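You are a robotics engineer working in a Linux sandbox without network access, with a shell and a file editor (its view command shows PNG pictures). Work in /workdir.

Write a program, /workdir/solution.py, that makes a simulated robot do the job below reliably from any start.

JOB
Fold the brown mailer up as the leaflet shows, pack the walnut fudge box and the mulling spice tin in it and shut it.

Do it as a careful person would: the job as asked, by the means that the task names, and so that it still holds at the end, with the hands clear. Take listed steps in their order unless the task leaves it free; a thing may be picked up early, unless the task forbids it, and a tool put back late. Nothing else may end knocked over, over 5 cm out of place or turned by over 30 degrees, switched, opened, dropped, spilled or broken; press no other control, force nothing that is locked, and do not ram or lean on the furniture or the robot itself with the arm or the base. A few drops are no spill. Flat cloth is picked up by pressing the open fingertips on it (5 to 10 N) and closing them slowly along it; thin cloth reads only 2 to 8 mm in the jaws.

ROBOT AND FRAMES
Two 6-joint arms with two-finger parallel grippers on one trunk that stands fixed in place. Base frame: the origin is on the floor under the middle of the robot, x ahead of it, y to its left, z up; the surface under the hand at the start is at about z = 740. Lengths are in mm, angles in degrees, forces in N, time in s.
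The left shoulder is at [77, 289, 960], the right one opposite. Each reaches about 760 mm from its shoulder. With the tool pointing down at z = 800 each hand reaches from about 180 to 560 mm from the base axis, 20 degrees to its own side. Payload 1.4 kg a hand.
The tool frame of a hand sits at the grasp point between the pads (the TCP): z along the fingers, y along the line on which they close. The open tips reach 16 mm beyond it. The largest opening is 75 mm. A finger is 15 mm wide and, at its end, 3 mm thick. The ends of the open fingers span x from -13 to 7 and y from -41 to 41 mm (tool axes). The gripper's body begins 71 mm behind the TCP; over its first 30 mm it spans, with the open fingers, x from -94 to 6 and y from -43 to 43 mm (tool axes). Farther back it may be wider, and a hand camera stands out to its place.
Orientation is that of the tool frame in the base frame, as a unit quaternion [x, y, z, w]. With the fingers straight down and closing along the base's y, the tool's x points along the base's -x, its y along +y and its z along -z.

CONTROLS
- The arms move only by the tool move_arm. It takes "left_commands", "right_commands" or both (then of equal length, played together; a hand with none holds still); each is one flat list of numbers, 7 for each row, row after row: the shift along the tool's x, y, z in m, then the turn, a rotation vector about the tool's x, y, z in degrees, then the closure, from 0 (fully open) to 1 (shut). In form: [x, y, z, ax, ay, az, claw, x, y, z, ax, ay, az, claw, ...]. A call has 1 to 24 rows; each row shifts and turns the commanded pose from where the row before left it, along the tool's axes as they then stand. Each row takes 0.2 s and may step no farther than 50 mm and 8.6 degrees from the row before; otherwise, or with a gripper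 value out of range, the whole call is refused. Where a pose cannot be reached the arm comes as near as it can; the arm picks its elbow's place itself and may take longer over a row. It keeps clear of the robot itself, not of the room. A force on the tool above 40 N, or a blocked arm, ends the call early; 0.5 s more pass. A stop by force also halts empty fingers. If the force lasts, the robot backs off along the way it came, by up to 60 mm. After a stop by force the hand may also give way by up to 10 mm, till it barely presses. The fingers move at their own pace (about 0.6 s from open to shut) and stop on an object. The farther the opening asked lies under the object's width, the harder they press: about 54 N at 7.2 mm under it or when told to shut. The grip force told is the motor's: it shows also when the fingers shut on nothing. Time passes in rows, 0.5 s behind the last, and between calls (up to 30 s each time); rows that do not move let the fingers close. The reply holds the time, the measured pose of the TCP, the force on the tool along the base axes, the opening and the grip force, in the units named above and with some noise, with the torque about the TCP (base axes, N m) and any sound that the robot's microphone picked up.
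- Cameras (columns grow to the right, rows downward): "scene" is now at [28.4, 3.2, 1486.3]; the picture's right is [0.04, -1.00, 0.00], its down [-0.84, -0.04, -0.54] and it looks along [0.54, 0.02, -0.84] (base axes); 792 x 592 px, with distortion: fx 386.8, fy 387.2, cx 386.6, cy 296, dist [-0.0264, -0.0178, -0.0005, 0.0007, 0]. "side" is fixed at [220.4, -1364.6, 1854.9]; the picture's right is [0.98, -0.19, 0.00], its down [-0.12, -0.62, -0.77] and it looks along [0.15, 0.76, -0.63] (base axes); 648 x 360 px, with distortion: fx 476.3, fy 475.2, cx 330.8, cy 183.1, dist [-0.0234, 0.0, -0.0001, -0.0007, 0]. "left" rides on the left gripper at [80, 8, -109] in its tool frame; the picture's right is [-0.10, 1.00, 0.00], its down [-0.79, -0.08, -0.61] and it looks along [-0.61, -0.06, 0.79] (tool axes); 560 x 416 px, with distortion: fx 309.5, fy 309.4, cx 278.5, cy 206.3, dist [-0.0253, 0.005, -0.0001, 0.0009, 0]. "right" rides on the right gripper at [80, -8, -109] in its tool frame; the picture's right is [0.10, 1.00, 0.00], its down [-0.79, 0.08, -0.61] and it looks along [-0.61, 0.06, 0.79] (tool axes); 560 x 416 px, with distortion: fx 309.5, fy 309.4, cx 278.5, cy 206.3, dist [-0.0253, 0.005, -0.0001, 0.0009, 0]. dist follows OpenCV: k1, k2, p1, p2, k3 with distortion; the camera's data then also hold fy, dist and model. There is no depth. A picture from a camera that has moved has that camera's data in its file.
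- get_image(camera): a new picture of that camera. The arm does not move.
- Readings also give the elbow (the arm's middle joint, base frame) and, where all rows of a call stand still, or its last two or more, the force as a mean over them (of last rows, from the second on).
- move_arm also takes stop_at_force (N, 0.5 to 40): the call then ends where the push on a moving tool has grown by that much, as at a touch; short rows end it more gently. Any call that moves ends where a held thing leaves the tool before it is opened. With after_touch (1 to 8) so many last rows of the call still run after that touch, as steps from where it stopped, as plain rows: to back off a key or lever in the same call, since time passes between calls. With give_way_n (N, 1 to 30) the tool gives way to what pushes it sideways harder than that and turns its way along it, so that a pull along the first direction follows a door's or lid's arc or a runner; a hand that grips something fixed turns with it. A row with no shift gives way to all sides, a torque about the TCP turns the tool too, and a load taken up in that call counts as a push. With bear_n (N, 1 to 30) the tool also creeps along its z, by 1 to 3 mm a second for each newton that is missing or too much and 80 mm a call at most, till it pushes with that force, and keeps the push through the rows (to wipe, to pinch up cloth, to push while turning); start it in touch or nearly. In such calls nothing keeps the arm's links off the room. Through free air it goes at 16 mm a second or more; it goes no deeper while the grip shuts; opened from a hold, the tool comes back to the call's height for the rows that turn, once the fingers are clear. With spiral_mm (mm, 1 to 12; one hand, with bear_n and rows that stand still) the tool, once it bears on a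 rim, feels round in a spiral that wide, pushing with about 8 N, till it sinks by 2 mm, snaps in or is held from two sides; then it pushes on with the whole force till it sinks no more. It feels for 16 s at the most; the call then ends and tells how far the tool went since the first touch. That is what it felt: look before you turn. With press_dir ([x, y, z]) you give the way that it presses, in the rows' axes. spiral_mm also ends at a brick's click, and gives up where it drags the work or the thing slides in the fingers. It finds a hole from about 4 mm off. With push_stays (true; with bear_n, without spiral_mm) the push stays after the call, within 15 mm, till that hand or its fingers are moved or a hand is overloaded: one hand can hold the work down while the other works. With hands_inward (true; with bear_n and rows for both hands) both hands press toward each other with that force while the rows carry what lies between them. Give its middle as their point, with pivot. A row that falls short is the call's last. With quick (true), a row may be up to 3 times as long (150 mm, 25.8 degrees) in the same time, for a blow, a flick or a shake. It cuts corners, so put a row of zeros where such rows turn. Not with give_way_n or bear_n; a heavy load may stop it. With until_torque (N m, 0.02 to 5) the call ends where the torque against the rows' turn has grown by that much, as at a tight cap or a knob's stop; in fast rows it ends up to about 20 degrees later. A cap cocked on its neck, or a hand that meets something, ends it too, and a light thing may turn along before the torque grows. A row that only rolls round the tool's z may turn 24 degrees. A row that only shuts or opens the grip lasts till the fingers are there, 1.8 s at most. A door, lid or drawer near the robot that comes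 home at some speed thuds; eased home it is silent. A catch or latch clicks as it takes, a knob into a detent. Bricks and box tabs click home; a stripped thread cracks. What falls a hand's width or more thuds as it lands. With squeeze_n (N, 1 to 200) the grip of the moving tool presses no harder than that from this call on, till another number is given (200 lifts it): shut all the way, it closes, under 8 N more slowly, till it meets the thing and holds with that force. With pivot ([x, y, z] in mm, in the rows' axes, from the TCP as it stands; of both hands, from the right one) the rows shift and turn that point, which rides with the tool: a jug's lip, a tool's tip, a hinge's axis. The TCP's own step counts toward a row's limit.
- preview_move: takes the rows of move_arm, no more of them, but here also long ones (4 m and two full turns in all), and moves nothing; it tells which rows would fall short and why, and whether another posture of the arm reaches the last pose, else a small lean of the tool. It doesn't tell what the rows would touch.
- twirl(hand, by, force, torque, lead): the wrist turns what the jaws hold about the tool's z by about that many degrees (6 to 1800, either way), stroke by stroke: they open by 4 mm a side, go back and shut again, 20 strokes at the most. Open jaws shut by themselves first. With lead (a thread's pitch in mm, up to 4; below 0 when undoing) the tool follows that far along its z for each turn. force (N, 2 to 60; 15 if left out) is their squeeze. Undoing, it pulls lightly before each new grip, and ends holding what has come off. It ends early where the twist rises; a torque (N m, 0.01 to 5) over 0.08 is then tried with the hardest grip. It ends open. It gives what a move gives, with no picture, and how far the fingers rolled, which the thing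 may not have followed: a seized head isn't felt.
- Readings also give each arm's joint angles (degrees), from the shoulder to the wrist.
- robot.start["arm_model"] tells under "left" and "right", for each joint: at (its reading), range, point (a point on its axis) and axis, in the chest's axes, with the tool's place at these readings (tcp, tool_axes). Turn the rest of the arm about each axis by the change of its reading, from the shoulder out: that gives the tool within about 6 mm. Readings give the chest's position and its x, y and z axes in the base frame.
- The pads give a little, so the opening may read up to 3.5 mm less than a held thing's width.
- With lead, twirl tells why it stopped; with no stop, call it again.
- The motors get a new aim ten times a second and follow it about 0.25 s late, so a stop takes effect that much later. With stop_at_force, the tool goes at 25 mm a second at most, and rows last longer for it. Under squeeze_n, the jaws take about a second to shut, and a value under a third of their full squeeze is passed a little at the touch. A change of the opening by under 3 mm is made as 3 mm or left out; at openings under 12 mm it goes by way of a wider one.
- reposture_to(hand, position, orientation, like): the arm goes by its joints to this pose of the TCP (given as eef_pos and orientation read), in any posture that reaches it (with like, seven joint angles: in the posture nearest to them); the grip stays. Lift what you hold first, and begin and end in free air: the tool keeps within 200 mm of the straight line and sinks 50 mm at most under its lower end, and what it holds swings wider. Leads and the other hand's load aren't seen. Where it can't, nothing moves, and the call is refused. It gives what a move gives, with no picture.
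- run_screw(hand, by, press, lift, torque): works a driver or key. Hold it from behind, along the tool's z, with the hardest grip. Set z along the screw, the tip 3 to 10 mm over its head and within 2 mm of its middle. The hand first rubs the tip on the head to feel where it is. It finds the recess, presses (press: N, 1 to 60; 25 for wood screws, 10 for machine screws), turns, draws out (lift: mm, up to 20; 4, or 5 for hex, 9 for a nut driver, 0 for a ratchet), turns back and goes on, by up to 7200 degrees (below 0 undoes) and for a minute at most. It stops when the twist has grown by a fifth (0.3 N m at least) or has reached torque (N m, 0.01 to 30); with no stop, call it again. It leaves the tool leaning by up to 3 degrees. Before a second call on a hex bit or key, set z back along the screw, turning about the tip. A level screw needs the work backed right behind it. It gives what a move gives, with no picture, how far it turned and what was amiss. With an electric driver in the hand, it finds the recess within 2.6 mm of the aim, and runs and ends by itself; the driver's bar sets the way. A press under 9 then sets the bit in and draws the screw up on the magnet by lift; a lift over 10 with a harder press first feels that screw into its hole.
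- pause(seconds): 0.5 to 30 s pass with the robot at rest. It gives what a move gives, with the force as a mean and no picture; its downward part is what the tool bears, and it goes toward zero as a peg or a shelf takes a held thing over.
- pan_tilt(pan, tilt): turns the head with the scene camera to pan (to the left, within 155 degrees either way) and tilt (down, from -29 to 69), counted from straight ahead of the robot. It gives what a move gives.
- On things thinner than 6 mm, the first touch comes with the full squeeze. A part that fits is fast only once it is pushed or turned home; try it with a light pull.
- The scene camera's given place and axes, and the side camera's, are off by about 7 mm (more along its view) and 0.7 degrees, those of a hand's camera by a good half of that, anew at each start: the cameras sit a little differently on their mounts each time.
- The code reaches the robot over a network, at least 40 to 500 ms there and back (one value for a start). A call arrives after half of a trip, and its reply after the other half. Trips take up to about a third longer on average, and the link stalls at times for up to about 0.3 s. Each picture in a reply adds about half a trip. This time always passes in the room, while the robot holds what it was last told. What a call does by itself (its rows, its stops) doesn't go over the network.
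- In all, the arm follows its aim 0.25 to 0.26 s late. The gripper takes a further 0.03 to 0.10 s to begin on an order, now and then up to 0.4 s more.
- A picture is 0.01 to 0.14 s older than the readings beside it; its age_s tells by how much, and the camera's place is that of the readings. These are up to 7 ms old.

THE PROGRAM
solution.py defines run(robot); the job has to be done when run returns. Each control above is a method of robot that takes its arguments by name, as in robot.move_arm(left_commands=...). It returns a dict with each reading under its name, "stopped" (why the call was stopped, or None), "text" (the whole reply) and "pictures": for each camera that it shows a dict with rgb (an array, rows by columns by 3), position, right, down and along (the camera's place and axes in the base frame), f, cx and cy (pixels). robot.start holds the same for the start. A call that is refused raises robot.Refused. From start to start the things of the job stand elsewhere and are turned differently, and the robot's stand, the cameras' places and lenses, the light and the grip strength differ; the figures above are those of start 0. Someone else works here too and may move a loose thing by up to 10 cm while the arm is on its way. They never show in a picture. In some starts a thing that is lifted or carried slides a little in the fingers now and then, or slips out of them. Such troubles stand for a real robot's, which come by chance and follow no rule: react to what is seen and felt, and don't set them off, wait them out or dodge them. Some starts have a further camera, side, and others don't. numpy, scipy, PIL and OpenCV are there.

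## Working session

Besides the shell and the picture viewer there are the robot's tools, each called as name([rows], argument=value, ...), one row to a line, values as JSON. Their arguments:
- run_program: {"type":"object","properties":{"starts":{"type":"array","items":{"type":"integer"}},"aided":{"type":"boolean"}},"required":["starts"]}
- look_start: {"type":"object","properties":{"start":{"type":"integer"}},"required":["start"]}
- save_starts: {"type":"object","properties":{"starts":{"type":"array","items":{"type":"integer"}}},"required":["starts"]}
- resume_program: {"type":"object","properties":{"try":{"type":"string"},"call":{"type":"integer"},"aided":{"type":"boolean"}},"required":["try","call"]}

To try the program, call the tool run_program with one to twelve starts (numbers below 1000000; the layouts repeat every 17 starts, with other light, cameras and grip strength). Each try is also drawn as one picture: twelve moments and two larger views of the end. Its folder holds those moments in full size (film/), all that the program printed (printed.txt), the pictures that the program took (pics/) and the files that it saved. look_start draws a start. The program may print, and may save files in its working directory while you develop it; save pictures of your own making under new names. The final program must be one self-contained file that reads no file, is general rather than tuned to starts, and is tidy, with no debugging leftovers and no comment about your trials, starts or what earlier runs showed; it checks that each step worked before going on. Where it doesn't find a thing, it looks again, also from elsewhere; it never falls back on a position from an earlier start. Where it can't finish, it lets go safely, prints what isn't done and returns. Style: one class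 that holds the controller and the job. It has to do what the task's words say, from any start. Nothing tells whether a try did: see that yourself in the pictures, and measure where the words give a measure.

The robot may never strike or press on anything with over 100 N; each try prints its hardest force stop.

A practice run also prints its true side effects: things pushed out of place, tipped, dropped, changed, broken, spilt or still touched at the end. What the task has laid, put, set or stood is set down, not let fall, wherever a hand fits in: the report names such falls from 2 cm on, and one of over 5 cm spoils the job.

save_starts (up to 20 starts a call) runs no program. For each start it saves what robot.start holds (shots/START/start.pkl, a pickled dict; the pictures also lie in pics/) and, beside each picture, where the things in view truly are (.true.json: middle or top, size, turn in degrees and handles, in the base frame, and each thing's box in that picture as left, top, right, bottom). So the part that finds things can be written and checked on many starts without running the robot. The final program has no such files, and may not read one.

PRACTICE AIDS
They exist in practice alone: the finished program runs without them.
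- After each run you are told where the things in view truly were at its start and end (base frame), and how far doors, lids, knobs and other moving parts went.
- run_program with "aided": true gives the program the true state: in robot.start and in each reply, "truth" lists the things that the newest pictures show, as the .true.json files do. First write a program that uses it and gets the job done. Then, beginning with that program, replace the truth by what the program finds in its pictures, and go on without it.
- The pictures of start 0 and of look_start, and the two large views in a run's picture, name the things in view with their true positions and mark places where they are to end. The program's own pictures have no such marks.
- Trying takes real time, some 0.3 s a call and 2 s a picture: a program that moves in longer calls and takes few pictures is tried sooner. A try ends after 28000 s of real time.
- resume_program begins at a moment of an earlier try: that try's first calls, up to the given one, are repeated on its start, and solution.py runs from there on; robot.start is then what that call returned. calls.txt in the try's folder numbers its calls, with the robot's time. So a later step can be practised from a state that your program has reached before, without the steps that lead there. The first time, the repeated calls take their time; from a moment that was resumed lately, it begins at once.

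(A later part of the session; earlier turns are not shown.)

```bash
cd /workdir; cat src/0_head.py src/1_arm.py
```

```text
"""Fold a one-piece mailer with two arms, pack two things in it and shut it.

Lengths are in mm and angles in degrees. The mailer's frame has its origin on the table under
the middle of its floor, with u toward the lid, v to the left and z up.
"""
import re
from collections import namedtuple

import cv2
import numpy as np
from scipy.ndimage import gaussian_filter, map_coordinates
from scipy.optimize import least_squares
from scipy.spatial.transform import Rotation

LEFT, RIGHT = 1, -1
NAME = {LEFT: 'left', RIGHT: 'right'}
TABLE = 740.0
CARD = 3.0

# The arms: the joints that move, their stiffness (N m/rad), flex (deg/N m) and play (deg).
JOINTS = [0, 1, 3, 4, 5, 6]
STIFFNESS = np.array([350, 420, 300, 18, 17, 15.])
FLEX = np.array([0, .02, .08, .2, .1, .06])
PLAY = np.array([0, 0, 0, .14, .1, .1])
STRAIGHT = 24.0  # the elbow's angle is kept above this, well short of a stretched arm
OPEN = 75.0
TIP = np.array([0, 0, 16.])
# A finger's cross sections in the tool's frame: z, least x, greatest x, thickness.
FINGER = np.array([(-50, -90, 6, 28), (-35, -50, 6, 18), (-20, -35, 6, 10), (0, -15, 6, 5), (16, -2, 5.5, 2.5)])
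# The hand's outermost points in the tool's frame: open fingertips, body and camera.
HULL = np.array([(x, y * side, z) for x, y, z in ((0, 41, 16), (6, 52, -66), (-94, 52, -52), (91, 19, -98))
                 for side in (1, -1)], float)
# What is calibrated for each arm, with its spread: joint zeros, the base's shift and tilt,
# the camera's shift and turn on its mount, and a common scale.
SPREAD = np.array([4] * 6 + [15] * 3 + [.3] * 2 + [4, 4, 6] + [.5] * 3 + [.003])
TYPICAL = np.array([0] * 9 + [-.1, -.8] + [0] * 6 + [.005])

# The left half of the flat blank's outline, from the front wall round to the tuck flap.
OUTLINE = [(-110.5, 0), (-112, 5), (-116, 9), (-121.5, 10.5), (-121.5, 95), (-118, 95), (-118, 124),
           (-103.5, 148.3), (-66, 148.3), (-62, 144.5), (-62, 95), (-59.5, 98), (-59.5, 161), (-56, 161),
           (-56, 168), (-54.5, 227), (54.5, 227), (56, 168), (56, 161), (59.5, 161), (59.5, 98), (62, 95),
           (62, 144.5), (66, 148.3), (103.5, 148.3), (118, 124), (118, 95), (121.5, 95), (124, 87),
           (127, 98), (133, 108.5), (143, 120), (156, 131), (172, 140), (212, 140), (228, 87), (236, 87),
           (236, 82), (277, 82), (287, 77), (291.5, 67), (291.5, 0)]

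# The panels of the left half as they lie flat: parent, a point of the crease, its axis, corners.
PANELS = {
    'floor': (None, None, None, [(-59, 98), (59, 98)]),
    'front': ('floor', (-59, 0), (0, 1), [(-121.5, 95), (-59, 95)]),
    'back': ('floor', (59, 0), (0, -1), [(59, 95), (121.5, 95)]),
    'lid': ('back', (122, 0), (0, -1), [(122, 87), (236, 87)]),
    'tuck': ('lid', (236, 0), (0, -1), [(236, 82), (277, 82), (287, 77), (291.5, 67)]),
    'front ear': ('front', (0, 95), (1, 0), [(-118, 95), (-118, 124), (-103.5, 148.3), (-62, 148.3), (-62, 95)]),
    'back ear': ('back', (0, 95), (1, 0), [(62, 95), (62, 148.3), (103.5, 148.3), (118, 124), (118, 95)]),
    'outer': ('floor', (0, 98.2), (1, 0), [(-59.5, 98), (-59.5, 161), (59.5, 161), (59.5, 98)]),
    'top': ('outer', (0, 161.3), (1, 0), [(-56, 161.3), (-56, 168.6), (56, 168.6), (56, 161.3)]),
    'inner': ('top', (0, 168.6), (1, 0), [(-56, 168.6), (-54.5, 227), (54.5, 227), (56, 168.6)]),
    'wing': ('lid', (0, 87), (1, 0), [(124, 87), (127, 98), (133, 108.5), (143, 120), (156, 131), (172, 140),
                                      (212, 140), (228, 87)]),
}
WHOLE = ('floor', 'front', 'back', 'lid', 'tuck')

# The things to pack, each with the hand that is nearer to it: name, length, width, height.
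Thing = namedtuple('Thing', 'name length width height')
THINGS = {LEFT: Thing('walnut fudge box', 110, 52, 20), RIGHT: Thing('mulling spice tin', 85, 50, 18)}

# A waypoint of a hand: its true pose, the jaws' opening, and the force that it is to bear.
Key = namedtuple('Key', 'pose width force', defaults=(None, (0, 0, 0)))


class Stuck(Exception):
    """A step that cannot be done or did not work."""


def unit(v):
    return np.asarray(v, float) / np.linalg.norm(v)


def turn(vector):
    """The rotation matrix of a rotation vector given in degrees."""
    return cv2.Rodrigues(np.radians(np.asarray(vector, float)))[0]


def turn_of(matrix):
    """The rotation vector, in degrees, of a rotation matrix."""
    if np.trace(matrix) < 2.99:
        return np.degrees(cv2.Rodrigues(np.ascontiguousarray(matrix))[0].ravel())
    return np.degrees((matrix - matrix.T)[[2, 0, 1], [1, 2, 0]] / 2)


def rx(angle):
    return turn([angle, 0, 0])


def ry(angle):
    return turn([0, angle, 0])


def rz(angle):
    return turn([0, 0, angle])


def pose(point, axes=np.eye(3)):
    matrix = np.eye(4)
    matrix[:3, :3], matrix[:3, 3] = axes, point
    return matrix


def inverse(matrix):
    return pose(-matrix[:3, :3].T @ matrix[:3, 3], matrix[:3, :3].T)


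def place(matrix, points):
    return np.asarray(points, float) @ matrix[:3, :3].T + matrix[:3, 3]


def twist(six):
    """The pose of a shift and a rotation vector."""
    return pose(six[:3], turn(six[3:]))


def twist_of(matrix):
    return np.r_[matrix[:3, 3], turn_of(matrix[:3, :3])]


def nearest_rotation(matrix):
    u, _, vt = np.linalg.svd(matrix)
    return u @ vt


def wrench(force, lever=(0, 0, 0)):
    """A force (N) with its moment (N mm) about the middle of the fingertips."""
    return np.asarray(force, float) if len(force) == 6 else np.r_[force, np.cross(lever, force)]


def raised(matrix, height):
    return pose([0, 0, height]) @ matrix


def panel_frames(folds):
    """For each (panel, side) the pose that takes its flat corners to where the folds put them."""
    frames = {('floor', 0): np.eye(4)}
    for name, (parent, point, axis, _) in list(PANELS.items())[1:]:
        for side in (0,) if name in WHOLE else (LEFT, RIGHT):
            crease = np.array([point[0], point[1] * side, CARD / 2])
            spin = turn(np.array([axis[0] * side, axis[1], 0]) * folds.get((name, side), 0))
            frames[name, side] = frames[parent, 0 if parent in WHOLE else side] @ pose(crease - spin @ crease, spin)
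    return frames


def panel_corners(name, side):
    corners = np.array(PANELS[name][3], float)
    return corners * [1, side] if side else np.vstack([corners, corners[::-1] * [1, -1]])


def finger_surface(width):
    """Points on both fingers, in the tool's frame."""
    z = np.arange(-40., 16.5)
    low, high, thick = (np.interp(z, FINGER[:, 0], FINGER[:, k]) for k in (1, 2, 3))
    return np.vstack([np.c_[low + share * (high - low), side * (width / 2 + out * thick), z]
                      for share in (0, .5, 1) for out in (0, 1) for side in (1, -1)])


def within(corners, points):
    """Which points lie inside a convex polygon."""
    edges, offsets = np.roll(corners, -1, 0) - corners, points[:, None, :2] - corners
    sides = edges[:, 0] * offsets[..., 1] - edges[:, 1] * offsets[..., 0]
    return (sides >= 0).all(1) | (sides <= 0).all(1)


DOWN = np.diag([-1., 1, -1])


class MailerJob:
    """The controller of the two arms and the job that they do."""

    def __init__(self, robot):
        self.robot = robot
        self.reply = robot.start
        self.model, self.mount, self.error = {}, {}, {}
        self.command, self.key, self.joints, self.trim = {}, {}, {}, {}
        chest = np.array([0, 0, robot.start['chest position'][2]])
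        for hand, name in NAME.items():
            arm = robot.start['arm_model'][name]
            self.model[hand] = dict(
                at=np.array(arm['at'], float)[JOINTS], range=np.array(arm['range'], float)[JOINTS],
                point=np.array(arm['point'], float)[JOINTS] + chest,
                axis=[unit(arm['axis'][j]) for j in JOINTS],
                tool=pose(arm['tcp'] + chest, nearest_rotation(np.array(arm['tool_axes']).T)))
            self.mount[hand] = inverse(self.reading(hand)) @ self.given_pose(robot.start['pictures'][name])
            self.error[hand] = TYPICAL.copy()
            self.rebase(hand)
        self.scene_fix = np.eye(4)
        self.box, self.things, self.folds = None, {}, {}
        self.heard, self.slipped = '', False

    # ---------------------------------------------------------------- kinematics

    def chain(self, hand, q):
        """The tool's pose as the motors would read it, with the joints' places and axes."""
        arm, matrix, points, axes = self.model[hand], np.eye(4), [], []
        for point, axis, angle in zip(arm['point'], arm['axis'], q - arm['at']):
            points.append(place(matrix, point))
            axes.append(matrix[:3, :3] @ axis)
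            spin = turn(axis * angle)
            matrix = matrix @ pose(point - spin @ point, spin)
        return matrix @ arm['tool'], np.array(points), np.array(axes)

    def torques(self, hand, q, force):
        """The joints' torques (N m) from the arm's weight and from a force on the fingertips."""
        tool, points, axes = self.chain(hand, q)
        middles = [*(points[1:4] + points[2:5]) / 2, points[5], place(tool, [-35, 0, -95])]
        weights = -9.81 * np.array([0, 1.2, 1., .45, .35, .75])
        beyond = np.cumsum(weights[::-1])[::-1]
        moments = np.cumsum((np.vstack([points[0], middles]) * weights[:, None])[::-1], 0)[::-1]
        levers = moments - points * beyond[:, None]
        weight = axes[:, 0] * levers[:, 1] - axes[:, 1] * levers[:, 0]
        load = wrench(force)
        return weight / 1000, (np.cross(axes, place(tool, TIP) - points) @ load[:3] + axes @ load[3:]) / 1000

    def sag(self, hand, q, force=(0, 0, 0)):
        """How far the links lie from the motors' angles under their load."""
        torque = sum(self.torques(hand, q, force))
        return FLEX * torque + PLAY * np.tanh(torque / .05)

    def base(self, hand, error):
        shoulder = self.model[hand]['point'][1] * [0, 0, 1]
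        return pose(shoulder + error[6:9], turn([*error[9:11], 0])) @ pose(-shoulder)

    def true_pose(self, hand, q, force=(0, 0, 0)):
        error = self.error[hand]
        return self.base(hand, error) @ self.chain(hand, q + error[:6] + self.sag(hand, q, force))[0]

    def solve(self, hand, goal, q):
        """The joint angles near q at which the motors read the goal, and how far they miss it."""
        weight, limits = np.array([1, 1, 1, 3.5, 3.5, 3.5]), self.model[hand]['range']
        for _ in range(60):
            tool, points, axes = self.chain(hand, q)
            miss = np.r_[goal[:3, 3] - tool[:3, 3], turn_of(goal[:3, :3] @ tool[:3, :3].T)] * weight
            if np.linalg.norm(miss) < .03:
                break
            jacobian = np.vstack([np.radians(np.cross(axes, tool[:3, 3] - points)).T, axes.T]) * weight[:, None]
            step = np.linalg.solve(jacobian.T @ jacobian + .008 * np.eye(6), jacobian.T @ miss)
            q = np.clip(q + step * min(1, 20 / np.abs(step).max()), limits[:, 0] - 12, limits[:, 1] + 12)
        return q, np.linalg.norm(miss)

    def motors_for(self, hand, goal, q=None, force=(0, 0, 0)):
        """The motor angles that truly bring the tool to the goal, and their least room to a limit."""
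        error, limits = self.error[hand], self.model[hand]['range']
        q = np.array([20, 30, 90, 50, 90, 0.]) if q is None else q
        links, miss = self.solve(hand, inverse(self.base(hand, error)) @ goal, q + error[:6])
        q = links - error[:6]
        q = q - self.sag(hand, q, force)
        room = min((q - limits[:, 0]).min(), (limits[:, 1] - q).min(), q[2] - STRAIGHT)
        return q, room if miss < .5 else -99

    def reaches(self, hand, goals, room):
        return all(self.motors_for(hand, goal)[1] > room for goal in goals)

    def reading(self, hand):
        name = NAME[hand]
        return pose(self.reply[name + '_eef_pos'], Rotation.from_quat(self.reply[name + '_orientation']).as_matrix())

    def motors(self, hand):
        return self.solve(hand, self.reading(hand), np.array(self.reply[NAME[hand] + '_joint angles'])[JOINTS])[0]

    def where(self, hand):
        """Where the tool truly is."""
        return self.true_pose(hand, self.motors(hand), self.key[hand].force)

    def felt(self, hand):
        return np.array(self.reply[NAME[hand] + '_ft_force'])

    def opening(self, hand):
        return self.reply[NAME[hand] + '_width']

    # ---------------------------------------------------------------- motion

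    def rebase(self, hand):
        """Go on from where the hand has got to."""
        self.command[hand], self.joints[hand], self.trim[hand] = self.reading(hand), self.motors(hand), np.zeros(6)
        width = self.key[hand].width if hand in self.key else self.opening(hand)
        self.key[hand] = Key(self.true_pose(hand, self.joints[hand]), width)

    def play(self, rows, **options):
        """Send each hand through its rows, each a waypoint with the motor angles that reach it.

        Card that slips from between the jaws does not end the move, but is noted in self.slipped."""
        count, done, self.slipped = max(map(len, rows.values())), 0, False
        while done < count:
            commands = {}
            for hand, path in rows.items():
                numbers = []
                for key, q in (path + path[-1:] * count)[done:min(done + 24, count)]:
                    give = np.degrees(self.torques(hand, q, key.force)[1] / STIFFNESS)
                    limits = self.model[hand]['range']
                    aim = self.chain(hand, np.clip(q - give + self.trim[hand], limits[:, 0] + .3, limits[:, 1] - .3))[0]
                    step = twist_of(inverse(self.command[hand]) @ aim)
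                    step /= max(1, np.linalg.norm(step[:3]) / 49, np.linalg.norm(step[3:]) / 8.4)
                    numbers += [*step[:3] / 1000, *step[3:], np.clip(1 - key.width / OPEN, 0, 1)]
                    self.command[hand], self.key[hand], self.joints[hand] = self.command[hand] @ twist(step), key, q
                commands[NAME[hand] + '_commands'] = [float(number) for number in numbers]
            self.reply = self.robot.move_arm(**commands, **options)
            text = self.reply['text']
            self.heard += ''.join(re.findall(r'heard: (.*)', text))
            if 'left the tool' in text:
                self.slipped, done = True, done + int(re.search(r'in row (\d+)', text)[1])
                count = max(count, done + 3)
                rows = {hand: rows.get(hand, [(self.key[hand], self.joints[hand])]) for hand in NAME}
                self.command = {hand: self.reading(hand) for hand in NAME}
            elif self.reply['stopped'] or 'out of reach' in text:
                for hand in NAME if self.reply['stopped'] else rows:
                    self.rebase(hand)
                raise Stuck(f"a move was cut short ({self.reply['stopped'] or 'out of reach'})")
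            else:
                done += 24

    def rows(self, hand, keys, step, by_joints):
        """Cut the way through the waypoints into rows of about the given length."""
        path, last, q = [], self.key[hand], self.joints[hand]
        for key in keys if isinstance(keys, list) else [keys]:
            key = key if isinstance(key, Key) else Key(key)
            key = key._replace(width=last.width if key.width is None else key.width, force=wrench(key.force))
            start, (end, room) = q, self.motors_for(hand, key.pose, q, key.force)
            if room < 0 and by_joints:
                end, room = self.motors_for(hand, key.pose, None, key.force)
            if room < 0:
                raise Stuck(f'the {NAME[hand]} hand cannot reach {np.round(key.pose[:3, 3])} {np.round(end)}')
            ends = place(last.pose, TIP), place(key.pose, TIP)
            lowest = min(place(at, HULL)[:, 2].min() for at in (last.pose, key.pose)) - 8
            spin = turn_of(last.pose[:3, :3].T @ key.pose[:3, :3])
            needs = [np.linalg.norm(ends[1] - ends[0]) / step, np.linalg.norm(spin) / min(6, step * .7),
                     np.abs(end - start).max() / 5 * by_joints, np.linalg.norm((key.force - wrench(last.force))[:3]) / 8, 1]
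            for share in np.linspace(0, 1, int(np.ceil(max(needs) - 1e-6)) + 1)[1:]:
                force = (1 - share) * wrench(last.force) + share * key.force
                if by_joints:
                    q = start + share * (end - start)
                    while place(self.true_pose(hand, q), HULL)[:, 2].min() < lowest:
                        q[1] -= .5
                    goal = self.true_pose(hand, q)
                else:
                    axes = last.pose[:3, :3] @ turn(spin * share)
                    goal = pose(ends[0] + share * (ends[1] - ends[0]) - axes @ TIP, axes)
                q, room = self.motors_for(hand, goal, q, force)
                if room < 0:
                    raise Stuck(f'the {NAME[hand]} hand cannot reach {np.round(goal[:3, 3])} {np.round(q)}')
                path.append((Key(goal, last.width + share * (key.width - last.width), force), q))
            last = key
        return path

    def move(self, ways, step=8, by_joints=False, **options):
        """Move the hands through their waypoints, in straight lines unless by_joints is set."""
        self.play({hand: self.rows(hand, keys, step, by_joints) for hand, keys in ways.items()}, **options)

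    def travel(self, ways):
        for hand in ways:
            self.trim[hand] = np.zeros(6)
        self.move(ways, 35, by_joints=True)

    def hold(self, hands, rows=2, width=None, **options):
        """Stand still for some rows, with the jaws going to the given opening."""
        keys = {hand: self.key[hand] if width is None else self.key[hand]._replace(width=width) for hand in hands}
        self.play({hand: [(key, self.joints[hand])] * rows for hand, key in keys.items()}, **options)

    def settle(self, hands):
        """Make up for what the joints trail their command by."""
        for hand in hands:
            self.trim[hand] = np.clip(self.trim[hand] + self.joints[hand] - self.motors(hand), -3, 3)
        self.hold(hands, 1)

    def park(self, hands=(LEFT, RIGHT), width=None):
        self.travel({hand: Key(pose([280, 430 * hand, 960], DOWN), width) for hand in hands})

    def spot(self, side, point, axes=DOWN, tip=TIP):
        """The tool's pose with its tip at a point of the mailer, given for the left side."""
        mirror = np.diag([1., side, 1])
        axes = mirror @ axes @ mirror
        return self.box @ pose(mirror @ point - axes @ (mirror @ tip), axes)

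    def against(self, side, panel, folds, point, axes, away, gap=0., force=0., width=0.):
        """The waypoint at which the fingers, drawn from a point in the direction away, just touch a panel's outside.

        The panel, the folds, the point and the directions are given for the left side."""
        key = (panel, 0 if panel in WHOLE else LEFT)
        frame = panel_frames({(name, 0 if name in WHOLE else LEFT): angle for name, angle in folds.items()})[key]
        surface = place(inverse(frame) @ pose(point - axes @ TIP, axes), finger_surface(width))
        way, shift = frame[:3, :3].T @ unit(away), 60.
        while shift > -60:
            moved = surface + way * shift
            if (moved[within(panel_corners(*key), moved), 2] > 0).any():
                break
            shift -= .25 if shift < 20 else 1
        goal = self.spot(side, point + unit(away) * (shift + gap), axes)
        return Key(goal, width, self.box[:3, :3] @ (unit(away) * [1, side, 1]) * force)
```

```bash
cd /workdir; cat src/2_see.py src/3_cal.py src/4_things.py
```

```text
    # ---------------------------------------------------------------- pictures

    @staticmethod
    def given_pose(picture):
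        axes = np.column_stack([picture['right'], picture['down'], picture['along']])
        return pose(picture['position'], nearest_rotation(axes))

    def look(self, hand=None):
        """A picture from a hand's camera, or else the head's, with the camera's true pose."""
        name = NAME.get(hand, 'scene')
        picture = dict(self.robot.get_image(camera=name)['pictures'][name])
        if hand:
            picture['pose'] = self.where(hand) @ self.mount[hand] @ twist(self.error[hand][11:17])
        else:
            picture['pose'] = self.scene_fix @ self.given_pose(picture)
        picture['smooth'] = gaussian_filter(picture['rgb'].astype(np.float32), (.7, .7, 0))
        return picture

    @staticmethod
    def project(picture, points, camera=None):
        local = place(inverse(picture['pose'] if camera is None else camera), points)
        x, y = np.moveaxis(local[..., :2] / np.maximum(local[..., 2:], 1e-3), -1, 0)
        k1, k2, p1, p2 = picture.get('dist', [0] * 4)[:4]
        r2 = np.minimum(x * x + y * y, 2.5)
        gain = 1 + k1 * r2 + k2 * r2 * r2
        column = (x * gain + 2 * p1 * x * y + p2 * (r2 + 2 * x * x)) * picture['f'] + picture['cx']
        row = (y * gain + p1 * (r2 + 2 * y * y) + 2 * p2 * x * y) * picture.get('fy', picture['f']) + picture['cy']
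        return np.stack([column, row], -1)

    @staticmethod
    def blank_outline():
        half = np.array(OUTLINE, float)
        return np.vstack([half, (half * [1, -1])[-2:0:-1]])

    def outline_points(self):
        """Points along the flat blank's free edges, with their outward normals."""
        corners, points, normals = self.blank_outline(), [], []
        for a, b in zip(corners, np.roll(corners, -1, 0)):
            length = np.linalg.norm(b - a)
            for share in np.linspace(3, length - 3, max(2, int(length / 4))) / length if length >= 9 else []:
                u, v = a + share * (b - a)
                if not (55 < abs(u) < 63 and 95 < abs(v) < 152):
                    points.append([u, v, CARD])
                    normals.append([(a - b)[1] / length, (b - a)[0] / length, 0])
        return np.array(points), np.array(normals)

    def card_edges(self, picture, camera, points, normals, reach):
        """Where brown gives way to the table near each point: pixels, their normals, and which count."""
        pixels = self.project(picture, points, camera)
        along = self.project(picture, points + np.cross(normals, [0, 0, 1]), camera) - pixels
        across = along[:, ::-1] * [1, -1] / (np.linalg.norm(along, axis=1)[:, None] + 1e-9)
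        across *= np.sign((across * (self.project(picture, points + normals, camera) - pixels)).sum(1))[:, None]
        steps = np.arange(-reach - 4, reach + 4.1, .5)
        probes = pixels[:, None] + across[:, None] * steps[:, None]
        red, green, blue = (map_coordinates(picture['smooth'][..., k], [probes[..., 1], probes[..., 0]], order=1,
                                            mode='nearest') for k in range(3))
        light = (red + green + blue) / 3
        fall = (np.roll(red - blue, 2, 1) - np.roll(red - blue, -2, 1)) / (np.roll(light, 4, 1) + 25)
        fall[:, :8] = fall[:, -8:] = 0
        index, best = np.arange(len(points)), np.clip(fall.argmax(1), 8, len(steps) - 9)
        before, peak, after = (fall[index, best + k] for k in (-1, 0, 1))
        offset = steps[best] + np.clip(.25 * (before - after) / np.minimum(before - 2 * peak + after, -1e-6), -.5, .5)
        size = picture['rgb'].shape[1::-1]
        good = (place(inverse(camera), points)[:, 2] > 20) & ((pixels > 4) & (pixels < np.array(size) - 5)).all(1)
        good &= (peak > .07) & (light[index, best + 8] > .35 * light[index, best - 6]) & (light[index, best - 6] > 25)
        return pixels + across * offset[:, None], across, good

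    def sight_blank(self, picture, reaches=(36, 28, 20, 12, 6, 3, 3)):
        """The camera's pose in the flat blank's frame, the weight of that fit, and its count of edge points."""
        points, normals = self.outline_points()
        camera = inverse(self.box) @ picture['pose']
        for reach in reaches:
            edges, across, good = self.card_edges(picture, camera, points, normals, reach)

            def misses(x):
                pixels = self.project(picture, points[good], camera @ twist(x))
                return np.r_[((pixels - edges[good]) * across[good]).sum(1), x * np.repeat([.02, .07], 3)]

            fit = least_squares(misses, np.zeros(6), loss='cauchy', f_scale=max(.5, reach / 6))
            camera = camera @ twist(fit.x)
        slopes = np.column_stack([(misses(step) - misses(0 * step)) / 1e-3 for step in np.eye(6) * 1e-3])
        spread = np.linalg.inv(slopes.T @ slopes) * 1.5 ** 2 + np.diag(np.repeat([.3, .09], 3) ** 2)
        matched = np.abs(fit.fun[:-6]) < 1
        return camera, np.linalg.cholesky(np.linalg.inv(spread)).T, matched.sum() * (matched.sum() > .6 * good.sum())

    # ---------------------------------------------------------------- calibration

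    def viewpoints(self, hand, count):
        """Well spread postures from which the hand's camera sees the blank, in a short order."""
        random, found = np.random.default_rng(1), []
        while len(found) < 6 * count:
            axes = turn([*random.normal(0, 23, 2), 0]) @ rz(random.uniform(-150, 90) * hand) @ DOWN
            sight = axes @ self.mount[hand][:3, 2]
            target = place(self.box, [random.uniform(-20, 130), random.uniform(-40, 100) * hand, 0])
            camera = target - sight * random.uniform(200, 300)
            goal = pose(camera - axes @ self.mount[hand][:3, 3], axes)
            if sight[2] > -.65 or goal[2, 3] < TABLE + 85:
                continue
            q, room = self.motors_for(hand, goal)
            ahead = np.r_[self.chain(hand, q)[1][3:, 0], camera[0], goal[0, 3]]
            if room > 9 and q[2] > 42 and 225 < ahead.min() and ahead.max() < self.box[0, 3] + 260:
                found.append((q, goal))
        chosen = [min(found, key=lambda view: view[1][2, 2])]
        while len(chosen) < count:
            chosen.append(max(found, key=lambda view: min(np.linalg.norm(view[0] - q) for q, _ in chosen)))
        order = [chosen.pop(0)]
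        while chosen:
            order.append(chosen.pop(int(np.argmin([np.abs(q - order[-1][0]).max() for q, _ in chosen]))))
        return [q for q, _ in order]

    def see_fingertips(self, hand, pictures):
        """The pixels of the open fingers' ends, which stand dark against all that was seen."""
        light = gaussian_filter(np.max([picture['rgb'].mean(2) for picture in pictures], 0), .5)
        camera, found = self.mount[hand] @ twist(self.error[hand][11:17]), []
        for side in (1, -1):
            point = np.array([5.5, side * (OPEN / 2 + 1.3), 15.5])
            column, row = self.project(pictures[0], point, camera).astype(int) - [20, 25]
            window = cv2.resize(light[row:row + 45, column:column + 40], None, fx=4, fy=4)
            rows, columns = np.nonzero(window < (np.percentile(window, 2) + np.percentile(window, 70)) / 2)
            if len(rows) and rows.min() > 8:
                top = rows < rows.min() + 5
                found.append((point, (np.array([columns[top].mean(), rows.min()]) - 1.5) / 4 + [column, row]))
        return found

    def fit_arm(self, hand, sights, tips=(), touches=()):
        """Fit the arm's errors to its sights of the blank and its fingertips, and to its touches."""
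        sags = [self.sag(hand, sight['q']) for sight in sights]

        def misses(x):
            error = TYPICAL + x * SPREAD
            base, mount, out = self.base(hand, error), self.mount[hand] @ twist(error[11:17]), [x]
            for sight, sag in zip(sights, sags):
                seen = sight['box'] @ pose(sight['camera'][:3, 3] * (1 + error[17]), sight['camera'][:3, :3])
                camera = base @ self.chain(hand, sight['q'] + error[:6] + sag)[0] @ mount
                out.append(sight['weight'] @ twist_of(inverse(seen) @ camera))
            for point, pixel in tips:
                out.append((self.project(sights[0]['picture'], point, mount) - pixel) / .6)
            for q, height in touches:
                out.append([(place(base @ self.chain(hand, q + error[:6])[0], TIP)[2] - height) / .3])
            return np.concatenate(out)

        fit = least_squares(misses, (self.error[hand] - TYPICAL) / SPREAD, loss='cauchy' if touches else 'soft_l1',
                            f_scale=2.5, max_nfev=8)
        self.error[hand] = TYPICAL + fit.x * SPREAD
        self.key[hand] = self.key[hand]._replace(pose=self.true_pose(hand, self.joints[hand]))
        return np.percentile(np.abs(fit.fun), 80)

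    def calibrate(self, hand):
        """Learn where the hand and its camera truly are, with the flat blank as the gauge."""
        sights, touches, lags = [], [], []
        for q in self.viewpoints(hand, 12):
            self.travel({hand: [Key(self.true_pose(hand, q), OPEN)] * 2})
            picture = self.look(hand)
            lags.append((self.command[hand], self.reading(hand)))
            camera, weight, count = self.sight_blank(picture)
            if count > 50:
                sights.append(dict(q=self.motors(hand), box=self.box, camera=camera, weight=weight, picture=picture))
                self.fit_arm(hand, sights)
        if len(sights) < 6:
            raise Stuck(f'the {NAME[hand]} camera does not see the blank')
        slip = least_squares(lambda x: np.ravel([twist_of(inverse(read) @ twist(x) @ aim) * np.repeat([1, 3], 3)
                                                 for aim, read in lags]), np.zeros(6)).x
        self.command[hand] = twist(slip) @ self.command[hand]
        tips = self.see_fingertips(hand, [sight['picture'] for sight in sights])
        self.fit_arm(hand, sights, tips)
        points = (0, 130), (20, 20), (-80, 50), (90, 70), (0, 195), (-25, 60), (170, 100), (-90, 115)
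        goals = [pose(place(self.box, [u, v * hand, CARD + TIP[2]]), rz(-20 * hand) @ DOWN) for u, v in points]
        for goal in [goal for goal in goals if goal[0, 3] > 230 and self.reaches(hand, [raised(goal, 30), goal], 4)][:3]:
            self.travel({hand: [Key(raised(goal, 30), 0), raised(goal, 8)]})
            self.move({hand: [goal, Key(raised(goal, -1), force=(0, 0, 10))]}, 3)
            q = self.motors(hand)
            if self.felt(hand)[2] > 5:
                touches.append((q + self.sag(hand, q, self.felt(hand)), TABLE + CARD))
            self.move({hand: [goal, raised(goal, 30)]}, 15)
        miss = self.fit_arm(hand, sights, tips, touches)
        self.park([hand])
        self.dbg_cal = (sights, tips, touches, slip, miss)
        return miss < 2.5

    # ---------------------------------------------------------------- the things to pack

    def grip_for(self, hand, places, flip):
        """The tool's pose in a thing's frame that leaves the arm most room at all the thing's places."""
        grips = []
        for lean in 0, -12, -24:
            axes = rz(flip) @ ry(lean) @ DOWN
            grip = pose([0, 0, 7 + abs(lean) / 8] - axes @ (TIP + [-2, 0, 0]), axes)
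            room = min(self.motors_for(hand, raised(at @ grip, lift))[1] for at in places for lift in (0, 85))
            grips.append((min(room, 15) - abs(lean) / 10, grip))
        return max(grips, key=lambda entry: entry[0])

    def pick(self, grips):
        """Take each hand's thing off the table."""
        self.travel({hand: [Key(raised(self.things[hand] @ grip, 70), OPEN)] * 2 for hand, grip in grips.items()})
        self.move({hand: [raised(self.things[hand] @ grip, 25)] * 2 for hand, grip in grips.items()}, 15)
        self.settle(grips)
        self.move({hand: self.things[hand] @ grip for hand, grip in grips.items()}, 8)
        self.hold(grips, 4, 35, squeeze_n=8)
        self.move({hand: raised(self.key[hand].pose, 30) for hand in grips}, 10)

    def carry(self, goals):
        """Take each hand's thing and set it down at its goal."""
        grips = {}
        for hand, goal in list(goals.items()):
            choices = [(*self.grip_for(hand, [self.things[hand], at], flip), at)
                       for at in (goal, goal @ pose([0, 0, 0], rz(180))) for flip in (0, 180)]
            _, grips[hand], goals[hand] = max(choices, key=lambda choice: choice[0])
        self.pick(grips)
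        self.travel({hand: raised(goal @ grips[hand], 30) for hand, goal in goals.items()})
        self.move({hand: [raised(goal @ grips[hand], 6), goal @ grips[hand]] for hand, goal in goals.items()}, 6)
        self.hold(goals, 3, OPEN)
        self.move({hand: raised(self.key[hand].pose, 70) for hand in goals}, 25)
        self.things.update(goals)

    def slide(self, goal):
        """Slide and turn the blank to the goal, between two fingertips set in opposite notches of its outline."""
        way = [self.box @ twist(twist_of(inverse(self.box) @ goal) * share) for share in np.linspace(0, 1, 5)]

        def tool(hand, diagonal, swing, box, gap=0., lift=0.):
            axes = ry(-8) @ rz(-swing * hand) @ DOWN
            point = [hand * diagonal * (63 + gap), hand * (152 + gap), lift]
            return pose(place(box, point) - axes @ TIP, axes)

        def room(hand, diagonal, swing):
            tools = [tool(hand, diagonal, swing, box, 12, lift) for box in way[::4] for lift in (0, 55)]
            return min(min(self.motors_for(hand, at)[1], (place(at, HULL)[:, 0].min() - 165) / 2) for at in tools)

        swings = {diagonal: {hand: max((0, 30, 60, 80), key=lambda swing: min(room(hand, diagonal, swing), 12))
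                             for hand in NAME} for diagonal in (1, -1)}
        diagonal = max(swings, key=lambda side: min(room(hand, side, swings[side][hand]) for hand in NAME))

        def keys(*stages):
            return {hand: [Key(tool(hand, diagonal, swings[diagonal][hand], box, gap, lift), 0, (0, 0, force))
                           for box, gap, lift, force in stages] for hand in NAME}

        self.travel(keys((way[0], 12, 55, 0), (way[0], 12, 8, 0)))
        self.move(keys((way[0], 12, 0, 0), (way[0], 12, 0, 3), *((box, -5, 0, 3) for box in way)), 9)
        for hand in NAME: self.show(hand, 'drag')
        self.angles()
        self.move(keys((goal, -5, 1, 0)))
        self.settle(NAME)
        self.move(keys((goal, 8, 1, 0), (goal, 12, 55, 0)), 14)
        self.box = goal
```

```bash
cd /workdir; cat src/5_fold.py src/6_sides.py src/7_lid.py
```

```text
    # ---------------------------------------------------------------- folding

    def pinch(self, hand, end, roll, width, pin=47, ask=None, lift=-.5, force=22.5, lean=30, v=118):
        """The waypoint with one fingertip pressed down inside a wall's crease, and the other beyond that wall.

        The end is 1 for the back wall and -1 for the front wall; the hand rolls about the pressed tip."""
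        tip = np.array([5, -end * (width / 2 + 1.2), 16])
        goal = self.spot(hand, [pin * end, v, CARD + lift], ry(-end * roll) @ rx(-lean) @ rz(-90) @ DOWN, tip)
        lever = goal[:3, :3] @ (tip * [1, hand, 0]) * (1 if roll > -2 else .55)
        return Key(goal, width if ask is None else ask, wrench([0, 0, force], lever))

    def grips(self, hand):
        return self.reply[NAME[hand] + '_grasp_force'] > 3.5

    def lift_wall(self, end):
        """Pinch a wall's edge off the table and roll it up, stroke by stroke, till both hands hold it there."""
        def both(*keys):
            return {hand: [self.pinch(hand, end, *numbers, v=118 if end > 0 else 84, **options)
                           for *numbers, options in keys] for hand in NAME}

        free, top = dict(force=0), 48 if end > 0 else 40
        self.travel(both((-3, OPEN, dict(free, lift=70)), (-3, OPEN, dict(free, lift=8))))
        self.settle(NAME)
        for _ in range(6):
            self.move(both((-3, OPEN, dict(free, lift=0)), (-4, OPEN, {})), 4)
            closing = [(-4 + k / 3, max(ask, 68), dict(ask=ask)) for k, ask in enumerate((71, 67, 63, 59.5))]
            self.move(both(*closing, (16, 66, 48, dict(ask=53, force=21)), (24, 65, 48, dict(ask=50, force=20))),
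                      7, squeeze_n=8)
            self.dbg('up')
            if all(self.grips(hand) and self.opening(hand) > 50 for hand in NAME):
                self.move(both((top, 60, 54, dict(ask=46, force=16, lean=38))), 7, squeeze_n=16)
                self.dbg('top')
                if all(self.grips(hand) and self.opening(hand) > 45 for hand in NAME):
                    return
            self.move(both((16, 62, 52, dict(ask=50, force=10)), (14, OPEN, 50, dict(free, lift=0)),
                           (10, OPEN, 48, dict(free, lift=5)), (-3, OPEN, dict(free, lift=5))), 9, squeeze_n=8)
        raise Stuck('a wall does not come off the table')

    def raise_wall(self, end):
        """Bend the back or front wall well past upright by its ears, so that it stays standing when let go."""
        def key(hand, roll, width, **options):
            return self.pinch(hand, end, roll, width, **{**dict(pin=52, lean=45, force=14), **options})

        self.lift_wall(end)
        for hand in NAME:
            loose = self.key[hand]._replace(width=OPEN, force=(0, 0, 6))
            self.move({hand: [loose, loose, key(hand, 25, 70, force=0, lift=3), key(hand, 5, 66, force=0, lift=2),
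                              key(hand, 2, 62), key(hand, 1, 50), key(hand, 0, 42)]}, 9, squeeze_n=20)
            self.dbg('regrip')
        roll, width = (50, 11) if end > 0 else (45, 8)
        self.move({hand: [key(hand, 8, 28), key(hand, roll, width, lift=-1.5)] for hand in NAME}, 7)
        self.dbg('over')

        def release(hands):
            self.move({hand: [key(hand, 44, 30), key(hand, 42, 50), key(hand, 40, 66, force=0, lift=0),
                              key(hand, 40, 66, force=0, lift=6)] for hand in hands}, 2.5 if LEFT in hands else 6)
            self.dbg('loose')
            self.move({hand: key(hand, 40, 66, force=0, lift=20, v=190) for hand in hands}, 20)

        if end > 0:
            self.robot.pause(seconds=9)
            release(NAME)
        else:
            release([RIGHT])
            self.crease_front(RIGHT)
            release([LEFT])

    def crease_front(self, hand):
        """Press the bent front wall down as far as its ears allow, so that it stays all but upright."""
        def key(angle, gap=0., force=0.):
            point = np.array([-59, 35, CARD / 2]) + ry(angle) @ [-50, 0, 0]
            touch = self.against(hand, 'front', dict(front=angle), point, rx(-20) @ rz(-90) @ DOWN,
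                                 ry(angle) @ [0, 0, -1], gap)
            return touch._replace(force=self.box[:3, :3] @ [-min(force, 6), 0, force])

        self.travel({hand: [Key(raised(self.key[hand].pose, 50), 0), raised(key(110, 5).pose, 50)]})
        self.move({hand: [key(110, 5), key(120, 1), key(130, 0, 3), key(137, 0, 8), key(144, 0, 24)]}, 8)
        self.dbg('press')
        self.robot.pause(seconds=9)
        self.dbg('dwelt')
        self.move({hand: [key(137, 0, 6), key(128, 1), key(118, 4)]}, 4)
        self.move({hand: raised(key(100, 12).pose, 70)}, 20)
        self.dbg('off')

    def clamp_key(self, hand, wall, width=0., back=0., force=0., tilt=np.eye(4)):
        """The waypoint with the front wall between the jaws, standing at the given angle."""
        lean, height = (52, 42) if ('tuck', 0) in self.folds else (35, 22)
        axes = ry(wall - 90) @ rx(-lean) @ rz(-90) @ DOWN
        point = [-59, 45, CARD / 2] + ry(wall - 90) @ [0, 0, height + back]
        return Key(tilt @ self.spot(hand, point, axes), width, (0, 0, force))

    def steady(self, hand, goal=None):
        """Take the front wall in the jaws, and hold the mailer down by it."""
        wall = self.folds['front', 0]
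        self.travel({hand: [self.clamp_key(hand, wall, 34, 110), self.clamp_key(hand, wall, 34, 55)]})
        self.move({hand: self.clamp_key(hand, wall, 34)}, 15)
        self.settle([hand])
        self.move({hand: [self.clamp_key(hand, wall, 20, .3), self.clamp_key(hand, wall, 10)]}, squeeze_n=30)
        self.hold([hand], 2, 0)
        if goal is not None:
            start, self.box = self.clamp_key(hand, wall).pose, goal
            self.move({hand: [raised(start, 2), raised(self.clamp_key(hand, wall).pose, 2)]}, 12)
            self.settle([hand])
        self.move({hand: self.clamp_key(hand, wall, force=10)})

    def let_go(self, hand):
        wall = self.folds['front', 0]
        self.move({hand: self.clamp_key(hand, wall)})
        self.hold([hand], 2, 35)
        clear = self.clamp_key(hand, wall, 35, 70).pose
        self.move({hand: [clear, pose([0, 130 * hand, 30]) @ clear]}, 25)

    def ear_key(self, hand, wall, angle, gap=0., push=0.):
        """The waypoint with the shut fingers against an ear's outside, low down and near its end."""
        end, folds = (1 if wall == 'back' else -1), {wall: self.folds[wall, 0], wall + ' ear': angle}
        frame = panel_frames({(wall, 0): folds[wall], (wall + ' ear', LEFT): angle})[wall + ' ear', LEFT]
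        low, high = place(frame, [(end * 59, 134, 0), (end * 119, 134, 0)])
        point = low + (high - low) * max(.2, (20 - low[2]) / (high - low)[2])
        swing = np.interp(angle, [0, 140], [15, 35] if end > 0 else [12, 15])
        axes = rz(swing) @ rx(-52) @ rz(30 - swing if end > 0 else np.interp(angle, [0, 90], [-15, 5])) @ DOWN
        return self.against(hand, wall + ' ear', folds, point, axes, -frame[:3, 2], gap, push * (1 + angle / 75))

    def fold_ear(self, hand, wall):
        """Sweep an ear round well past square, so that it stays in."""
        start = self.ear_key(hand, wall, self.folds.get((wall + ' ear', hand), 0), 10)
        outside = start._replace(pose=self.box @ pose([0, 45 * hand, 25]) @ inverse(self.box) @ start.pose)
        self.travel({hand: [outside._replace(pose=raised(outside.pose, 60)), outside]})
        self.move({hand: [start] + [self.ear_key(hand, wall, angle, push=1) for angle in range(10, 151, 10)]}, 11)
        self.dbg('ear', [hand])
        self.robot.pause(seconds=2)
        loose = [self.ear_key(hand, wall, angle, (150 - angle) / 10) for angle in range(135, 59, -15)]
        self.move({hand: loose + [self.box @ pose([0, 50 * hand, 45]) @ inverse(self.box) @ loose[-1].pose]}, 18)
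        self.folds[wall + ' ear', hand] = 78
        self.dbg('loose', [hand])

    def under_key(self, hand, angle, radius, gap=0., push=0.):
        """The waypoint with the shut fingers against the outside of the side panels, standing straight at the angle."""
        point = np.array([-10, 98.2, CARD / 2]) + rx(angle) @ [0, radius, 0]
        return self.against(hand, 'inner', dict(outer=angle), point, ry(-15) @ rx(-48) @ DOWN, rx(angle) @ [0, 0, -1],
                            gap, push)

    def fork_key(self, hand, u, v, z, lean, pitch, width, force=(0, 0, 0)):
        """The waypoint with the inner fingertip at a point, and the other finger outside the side wall."""
        goal = self.spot(hand, [u, v, z], rx(-lean) @ ry(-pitch) @ DOWN, [3, -width / 2, 16])
        return Key(goal, width, self.box[:3, :3] @ (np.array(force) * [1, hand, 1]))

    def raise_side(self, hand):
        """Tip the mailer to get the fingers under a side's panels, and stand those upright."""
        axes, held = ry(-15) @ rx(-48) @ DOWN, self.key[-hand]
        edge = self.box @ pose([0, -227 * hand, 0])
        tilt = edge @ pose([0, 0, 1], rx(4.5 * hand)) @ inverse(edge)
        self.travel({hand: [Key(self.spot(hand, [-10, 250, 80], axes), 0), self.spot(hand, [-10, 245, 20], axes)]})
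        self.move({-hand: [held.pose, tilt @ held.pose], hand: self.spot(hand, [-10, 240, 11], axes)}, 5)
        self.settle([hand])
        self.dbg('tilt')
        self.move({hand: self.spot(hand, [-10, 210, 9], axes)}, 10)
        self.move({-hand: [held.pose, held]}, 5)
        self.dbg('under')
        stages = (20, 108), (35, 108), (50, 104), (65, 95), (80, 88), (88, 85)
        self.move({hand: [self.under_key(hand, angle, radius, push=1.5) for angle, radius in stages]}, 12)
        self.dbg('side', [hand])

    def bend_side(self, hand):
        """Bend the inner wall over with one finger, while the other keeps the outer wall upright."""
        stages = ((-5, 88, 97, 48, 20, 25), (0, 68.5, 98, 48, 28, 47), (0, 58, 84, 45, 32, 59),
                  (0, 55, 71, 38, 35, 57), (0, 56, 60, 32, 35, 53))
        self.move({hand: [self.fork_key(hand, *stage) for stage in stages]}, 7, squeeze_n=200)
        self.dbg('bent', [hand])

    def lock_side(self, hand):
        """Roll the inner wall down, squeeze its tabs to their slots, and press them home with the gripper's body."""
        def straddle(z, width, force=0):
            return Key(self.spot(hand, [25, 94.5, z], ry(-48) @ DOWN), width, (0, 0, force))

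        stages = (5, 58, 48, 25, 38, 46), (15, 63, 28, 9, 44, 39), (20, 70, 19, 2, 46, 32)
        self.move({hand: [self.fork_key(hand, *stage) for stage in stages]}, 6)
        self.dbg('low', [hand])
        self.move({hand: self.fork_key(hand, 22, 80, 23, 3, 47, 22)}, 3)
        self.dbg('fork', [hand])
        self.move({hand: straddle(27, 14)}, 3)
        self.dbg('risen', [hand])
        self.hold([hand], 5, 0)
        self.dbg('shut', [hand])
        self.hold([hand], 2, 0, squeeze_n=7)
        self.heard = ''
        for z, force in (18, 6), (15.5, 11), (14, 15), (12, 18):
            self.move({hand: straddle(z, 0, force)}, 2)
            self.dbg('pressed', [hand])
            if 'click' in self.heard or self.felt(hand)[2] > 28:
                break
        self.move({hand: [straddle(16, 16), straddle(22, 28)]}, 3, squeeze_n=200)
        self.seat_top(hand)

    def seat_top(self, hand):
        """Press the top of a locked side wall flat."""
        def key(z, width, force=0):
            return Key(self.spot(hand, [-15, 92.5, z], ry(-28) @ DOWN), width, (0, 0, force))

        self.move({hand: [key(78, 22), key(76, 0), key(75, 0)]}, 12)
        self.settle([hand])
        self.move({hand: [key(68, 0), key(65, 0, 15)]}, 3)
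        self.dbg('seated', [hand])
        self.move({hand: [key(70, 0), key(95, 0)]}, 10)
        self.dbg('off', [hand])

    def ear_clamp(self, hand, wall, width=0., back=0., force=0.):
        """The waypoint with a back ear between the jaws, with the back wall at the given angle."""
        axes = ry(48 - min(wall, 90)) @ DOWN
        point = np.array([59, 95, CARD / 2]) + ry(-wall) @ [20, 0, 34] - axes[:, 2] * back
        return Key(self.spot(hand, point, axes, TIP + [2, 0, 0]), width, (0, 0, force))

    def prop_back(self, hand):
        """Take a back ear in the jaws, and hold the back wall upright by it."""
        wall = self.folds['back', 0]
        self.travel({hand: [self.ear_clamp(hand, wall, 35, 90), self.ear_clamp(hand, wall, 35, 50)]})
        self.move({hand: self.ear_clamp(hand, wall, 35)}, 15)
        self.settle([hand])
        self.hold([hand], 3, 0)
        self.dbg('clamped', [hand])
        self.move({hand: [self.ear_clamp(hand, angle, force=force)
                          for angle, force in zip(np.linspace(wall, 95, 5)[1:], (4, 7, 9, 10))]}, 3)
        self.dbg('propped', [hand])
        self.move({hand: self.ear_clamp(hand, 85, force=3)}, 2)
        self.dbg('eased', [hand])

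    def unprop(self, hand):
        self.move({hand: self.ear_clamp(hand, 90)})
        self.hold([hand], 2, 30)
        self.move({hand: raised(self.key[hand].pose, 80)}, 20)
        self.folds['back', 0] = 88

    # ---------------------------------------------------------------- packing and shutting

    def top_key(self, hand, lift=0., down=0., forward=0.):
        """The waypoint with one fingertip on a side wall's top, and the other just outside that wall."""
        return self.fork_key(hand, -10, 94.5, 66 + lift, 36, 8, 9, (-forward, 0, down))

    def hold_top(self, hand):
        self.travel({hand: [pose([0, 60 * hand, 0]) @ self.top_key(hand, 60).pose, self.top_key(hand, 12)]})
        self.settle([hand])
        self.move({hand: [self.top_key(hand, 1), self.top_key(hand, -.5, 16)]}, 4)
        self.dbg('top', [hand])

    def leave_top(self, hand):
        self.move({hand: self.top_key(hand, 4)}, 5)
        self.move({hand: pose([0, 70 * hand, 0]) @ self.top_key(hand, 50).pose}, 25)

    def pack(self, hand, height):
        """Set the hand's thing down in the middle of the mailer, on whatever is that high there.

        Its front edge comes down first, because the wrist has to lean away from the upright lid."""
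        half = THINGS[hand].width / 2
        tilted = self.box @ pose([12 - half, 0, height], ry(-15)) @ pose([half, 0, 0])
        _, grip, goal = max(((*self.grip_for(hand, [self.things[hand], at], flip), at) for at, flip in
                             ((tilted @ pose([0, 0, 0], rz(flip - 90 * hand)), flip) for flip in (0, 180))),
                            key=lambda entry: entry[0])
        self.pick({hand: grip})

        def key(back, aside, lift):
            return self.box @ pose([-back, aside * hand, lift]) @ inverse(self.box) @ goal @ grip

        self.travel({hand: [raised(self.key[hand].pose, 60), key(35, 170, 95 - height), key(25, 0, 85 - height)]})
        self.move({hand: [key(9, 0, 35), key(2, 0, 10)]}, 12)
        self.settle([hand])
        self.move({hand: key(0, 0, -1)}, 4)
        self.dbg('set', [hand])
        self.hold([hand], 3, THINGS[hand].width + 7)
        self.dbg('open', [hand])
        self.move({hand: [key(5, 0, 20), key(20, 0, 80 - height), key(35, 150, 110 - height)]}, 18)

    def wing_key(self, hand, angle, gap=0., push=0.):
        """The waypoint with the shut fingers against a wing's outside, near its end."""
        folds = dict(back=90, wing=angle)
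        frame = panel_frames({('back', 0): 90, ('wing', LEFT): angle})['wing', LEFT]
        swing = np.interp(angle, [0, 160], [0, 45])
        axes = rz(swing) @ rx(-60) @ rz(-5) @ DOWN
        return self.against(hand, 'wing', folds, place(frame, [172, 130, 0]), axes, -frame[:3, 2], gap,
                            push * (1 + angle / 75))

    def fold_wing(self, hand):
        """Sweep a wing round almost to the lid, so that it stays square to it."""
        start = self.wing_key(hand, -10, 10)
        outside = start._replace(pose=self.box @ pose([0, 40 * hand, 10]) @ inverse(self.box) @ start.pose)
        self.travel({hand: [outside._replace(pose=pose([-70, 40 * hand, 0]) @ outside.pose), outside]})
        self.move({hand: [start] + [self.wing_key(hand, angle, push=1.7) for angle in range(10, 161, 10)]}, 11)
        self.dbg('wing', [hand])
        self.robot.pause(seconds=5)
        self.dbg('dwelt', [hand])
        loose = [self.wing_key(hand, angle, (160 - angle) / 10) for angle in range(145, 69, -15)]
        self.move({hand: loose + [self.box @ pose([0, 60 * hand, 20]) @ inverse(self.box) @ loose[-1].pose]}, 15)
        self.dbg('loose', [hand])

    def tuck_clamp(self, hand, tuck, width, back=0., push=0.):
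        """The waypoint with the tuck flap between the jaws; past the wrist's range, the outer finger alone bends it on."""
        lid, roll = -np.interp(tuck, [0, 80], [0, 4]), np.interp(tuck, [0, 80, 110], [0, 78, 58])
        frame = panel_frames({('back', 0): 90, ('lid', 0): lid, ('tuck', 0): tuck})['tuck', 0]
        axes = ry(-lid - roll) @ rx(-55) @ rz(-90) @ DOWN
        point = place(frame, [268, 45, 0 if push else (CARD - width) / 2]) - axes[:, 2] * back
        return Key(self.spot(hand, point, axes, [5, width / 2, 16]), width, self.box[:3, :3] @ frame[:3, 2] * -push)

    def crease_tuck(self, hand):
        """Bend the tuck flap well past square, while the lid still stands."""
        self.travel({hand: [self.tuck_clamp(hand, 0, 40, 110), self.tuck_clamp(hand, 0, 40, 65)]})
        self.move({hand: [self.tuck_clamp(hand, 0, 40), self.tuck_clamp(hand, 4, 12)]}, 12)
        self.move({hand: [self.tuck_clamp(hand, tuck, 6) for tuck in range(16, 81, 16)]}, 9)
        self.dbg('bent', [hand])
        self.move({hand: [self.tuck_clamp(hand, tuck, width, push=push)
                          for tuck, width, push in ((85, 12, 4), (93, 24, 6), (102, 35, 7), (110, 44, 7))]}, 4)
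        self.dbg('pushed', [hand])
        self.robot.pause(seconds=5)
        self.move({hand: [self.tuck_clamp(hand, 92, 44, push=4), self.tuck_clamp(hand, 72, 40, push=1),
                          self.tuck_clamp(hand, 60, 36)]}, 7)
        self.move({hand: self.tuck_clamp(hand, 60, 36, 70)}, 18)
        self.dbg('free', [hand])

    def ridge_key(self, hand, lid, tuck, tilt, push=0., press=0., radius=37, gap=0., slack=OPEN):
        """The waypoint with the front finger on the tuck flap, and the rear one on the lid or short of it by the slack."""
        frames = panel_frames({('back', 0): 90, ('lid', 0): lid, ('tuck', 0): tuck})
        front, inward = place(frames['tuck', 0], [236 + radius, -30, -gap]), frames['lid', 0][:3, 2]
        span = (place(frames['lid', 0], [200, 0, 0]) - front) @ inward / (ry(-tilt)[:, 0] @ inward)
        width = min(abs(span) + (-1 if press else slack), OPEN)
        axes = ry(-tilt) @ rx(-np.interp(lid, [0, 45], [35, 27])) @ rz(-90) @ DOWN
        goal = self.spot(hand, front, axes, [5, -width / 2, 16])
        return Key(goal, width, self.box[:3, :3] @ (-push * frames['tuck', 0][:3, 2] - press * inward))

    def lid_key(self, hand, lid, radius, tilt, force=0., gap=0.):
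        """The waypoint with the rear one of the open fingers on the lid."""
        rear = place(panel_frames({('back', 0): 90, ('lid', 0): lid})['lid', 0], [122 + radius, -25, -gap])
        goal = self.spot(hand, rear, ry(-tilt) @ rx(-27) @ rz(-90) @ DOWN, [5, 25, 16])
        return Key(goal, 50, (0, 0, force))

    def tuck_in(self, hand):
        """Swing the lid down, bend the tuck flap toward it, and steer the flap in behind the front wall."""
        def keys(*stages, **options):
            return {hand: [self.ridge_key(hand, *stage, **options) for stage in stages]}

        start = self.ridge_key(hand, 0, 55, 14, gap=12)
        self.travel({hand: [start._replace(pose=raised(start.pose, 35))]})
        self.move({hand: [start] + keys((0, 62, 12, 1), (10, 72, 8, 3), (22, 80, 8, 4))[hand]}, 11, squeeze_n=200)
        self.dbg('22/80')
        self.move(keys((34, 92, 12, 5), (42, 103, 16, 6)), 9)
        self.dbg('42/103')
        self.move({**keys((48, 114, 18, 7), slack=8), -hand: self.top_key(-hand, -.5, 18, 4)}, 5)
        self.settle([hand])
        self.dbg('48/114')
        self.move(keys((56, 114, 18, 6, 1), (63, 114, 20, 5, 2), (68, 112, 22, 5, 3, 35)), 4)
        self.dbg('68/112')
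        self.move({**keys((73, 108, 19, 5, 5, 26), (77, 102, 15, 3, 6, 18)), -hand: self.top_key(-hand, -.5, 16, 1)}, 3)
        self.dbg('77/102')

    def press_lid(self, hand):
        self.move({hand: [self.lid_key(hand, 79, 73, 6, 6), self.lid_key(hand, 83, 88, 2, 6)]}, 5)
        self.dbg('83')
        self.move({hand: [self.lid_key(hand, 86, 100, 0, 7), self.lid_key(hand, 90, 102, 0, 12, -1)]}, 5)
        self.dbg('shut')
        self.leave_top(-hand)
        self.robot.pause(seconds=8)
        self.dbg('dwelt', [hand])
        self.move({hand: [self.lid_key(hand, 90, 102, 0, 0, gap) for gap in (2, 12)]}, 4)
        self.dbg('off', [hand])
        self.move({hand: self.lid_key(hand, 90, 102, 0, 0, 70)}, 20)
```

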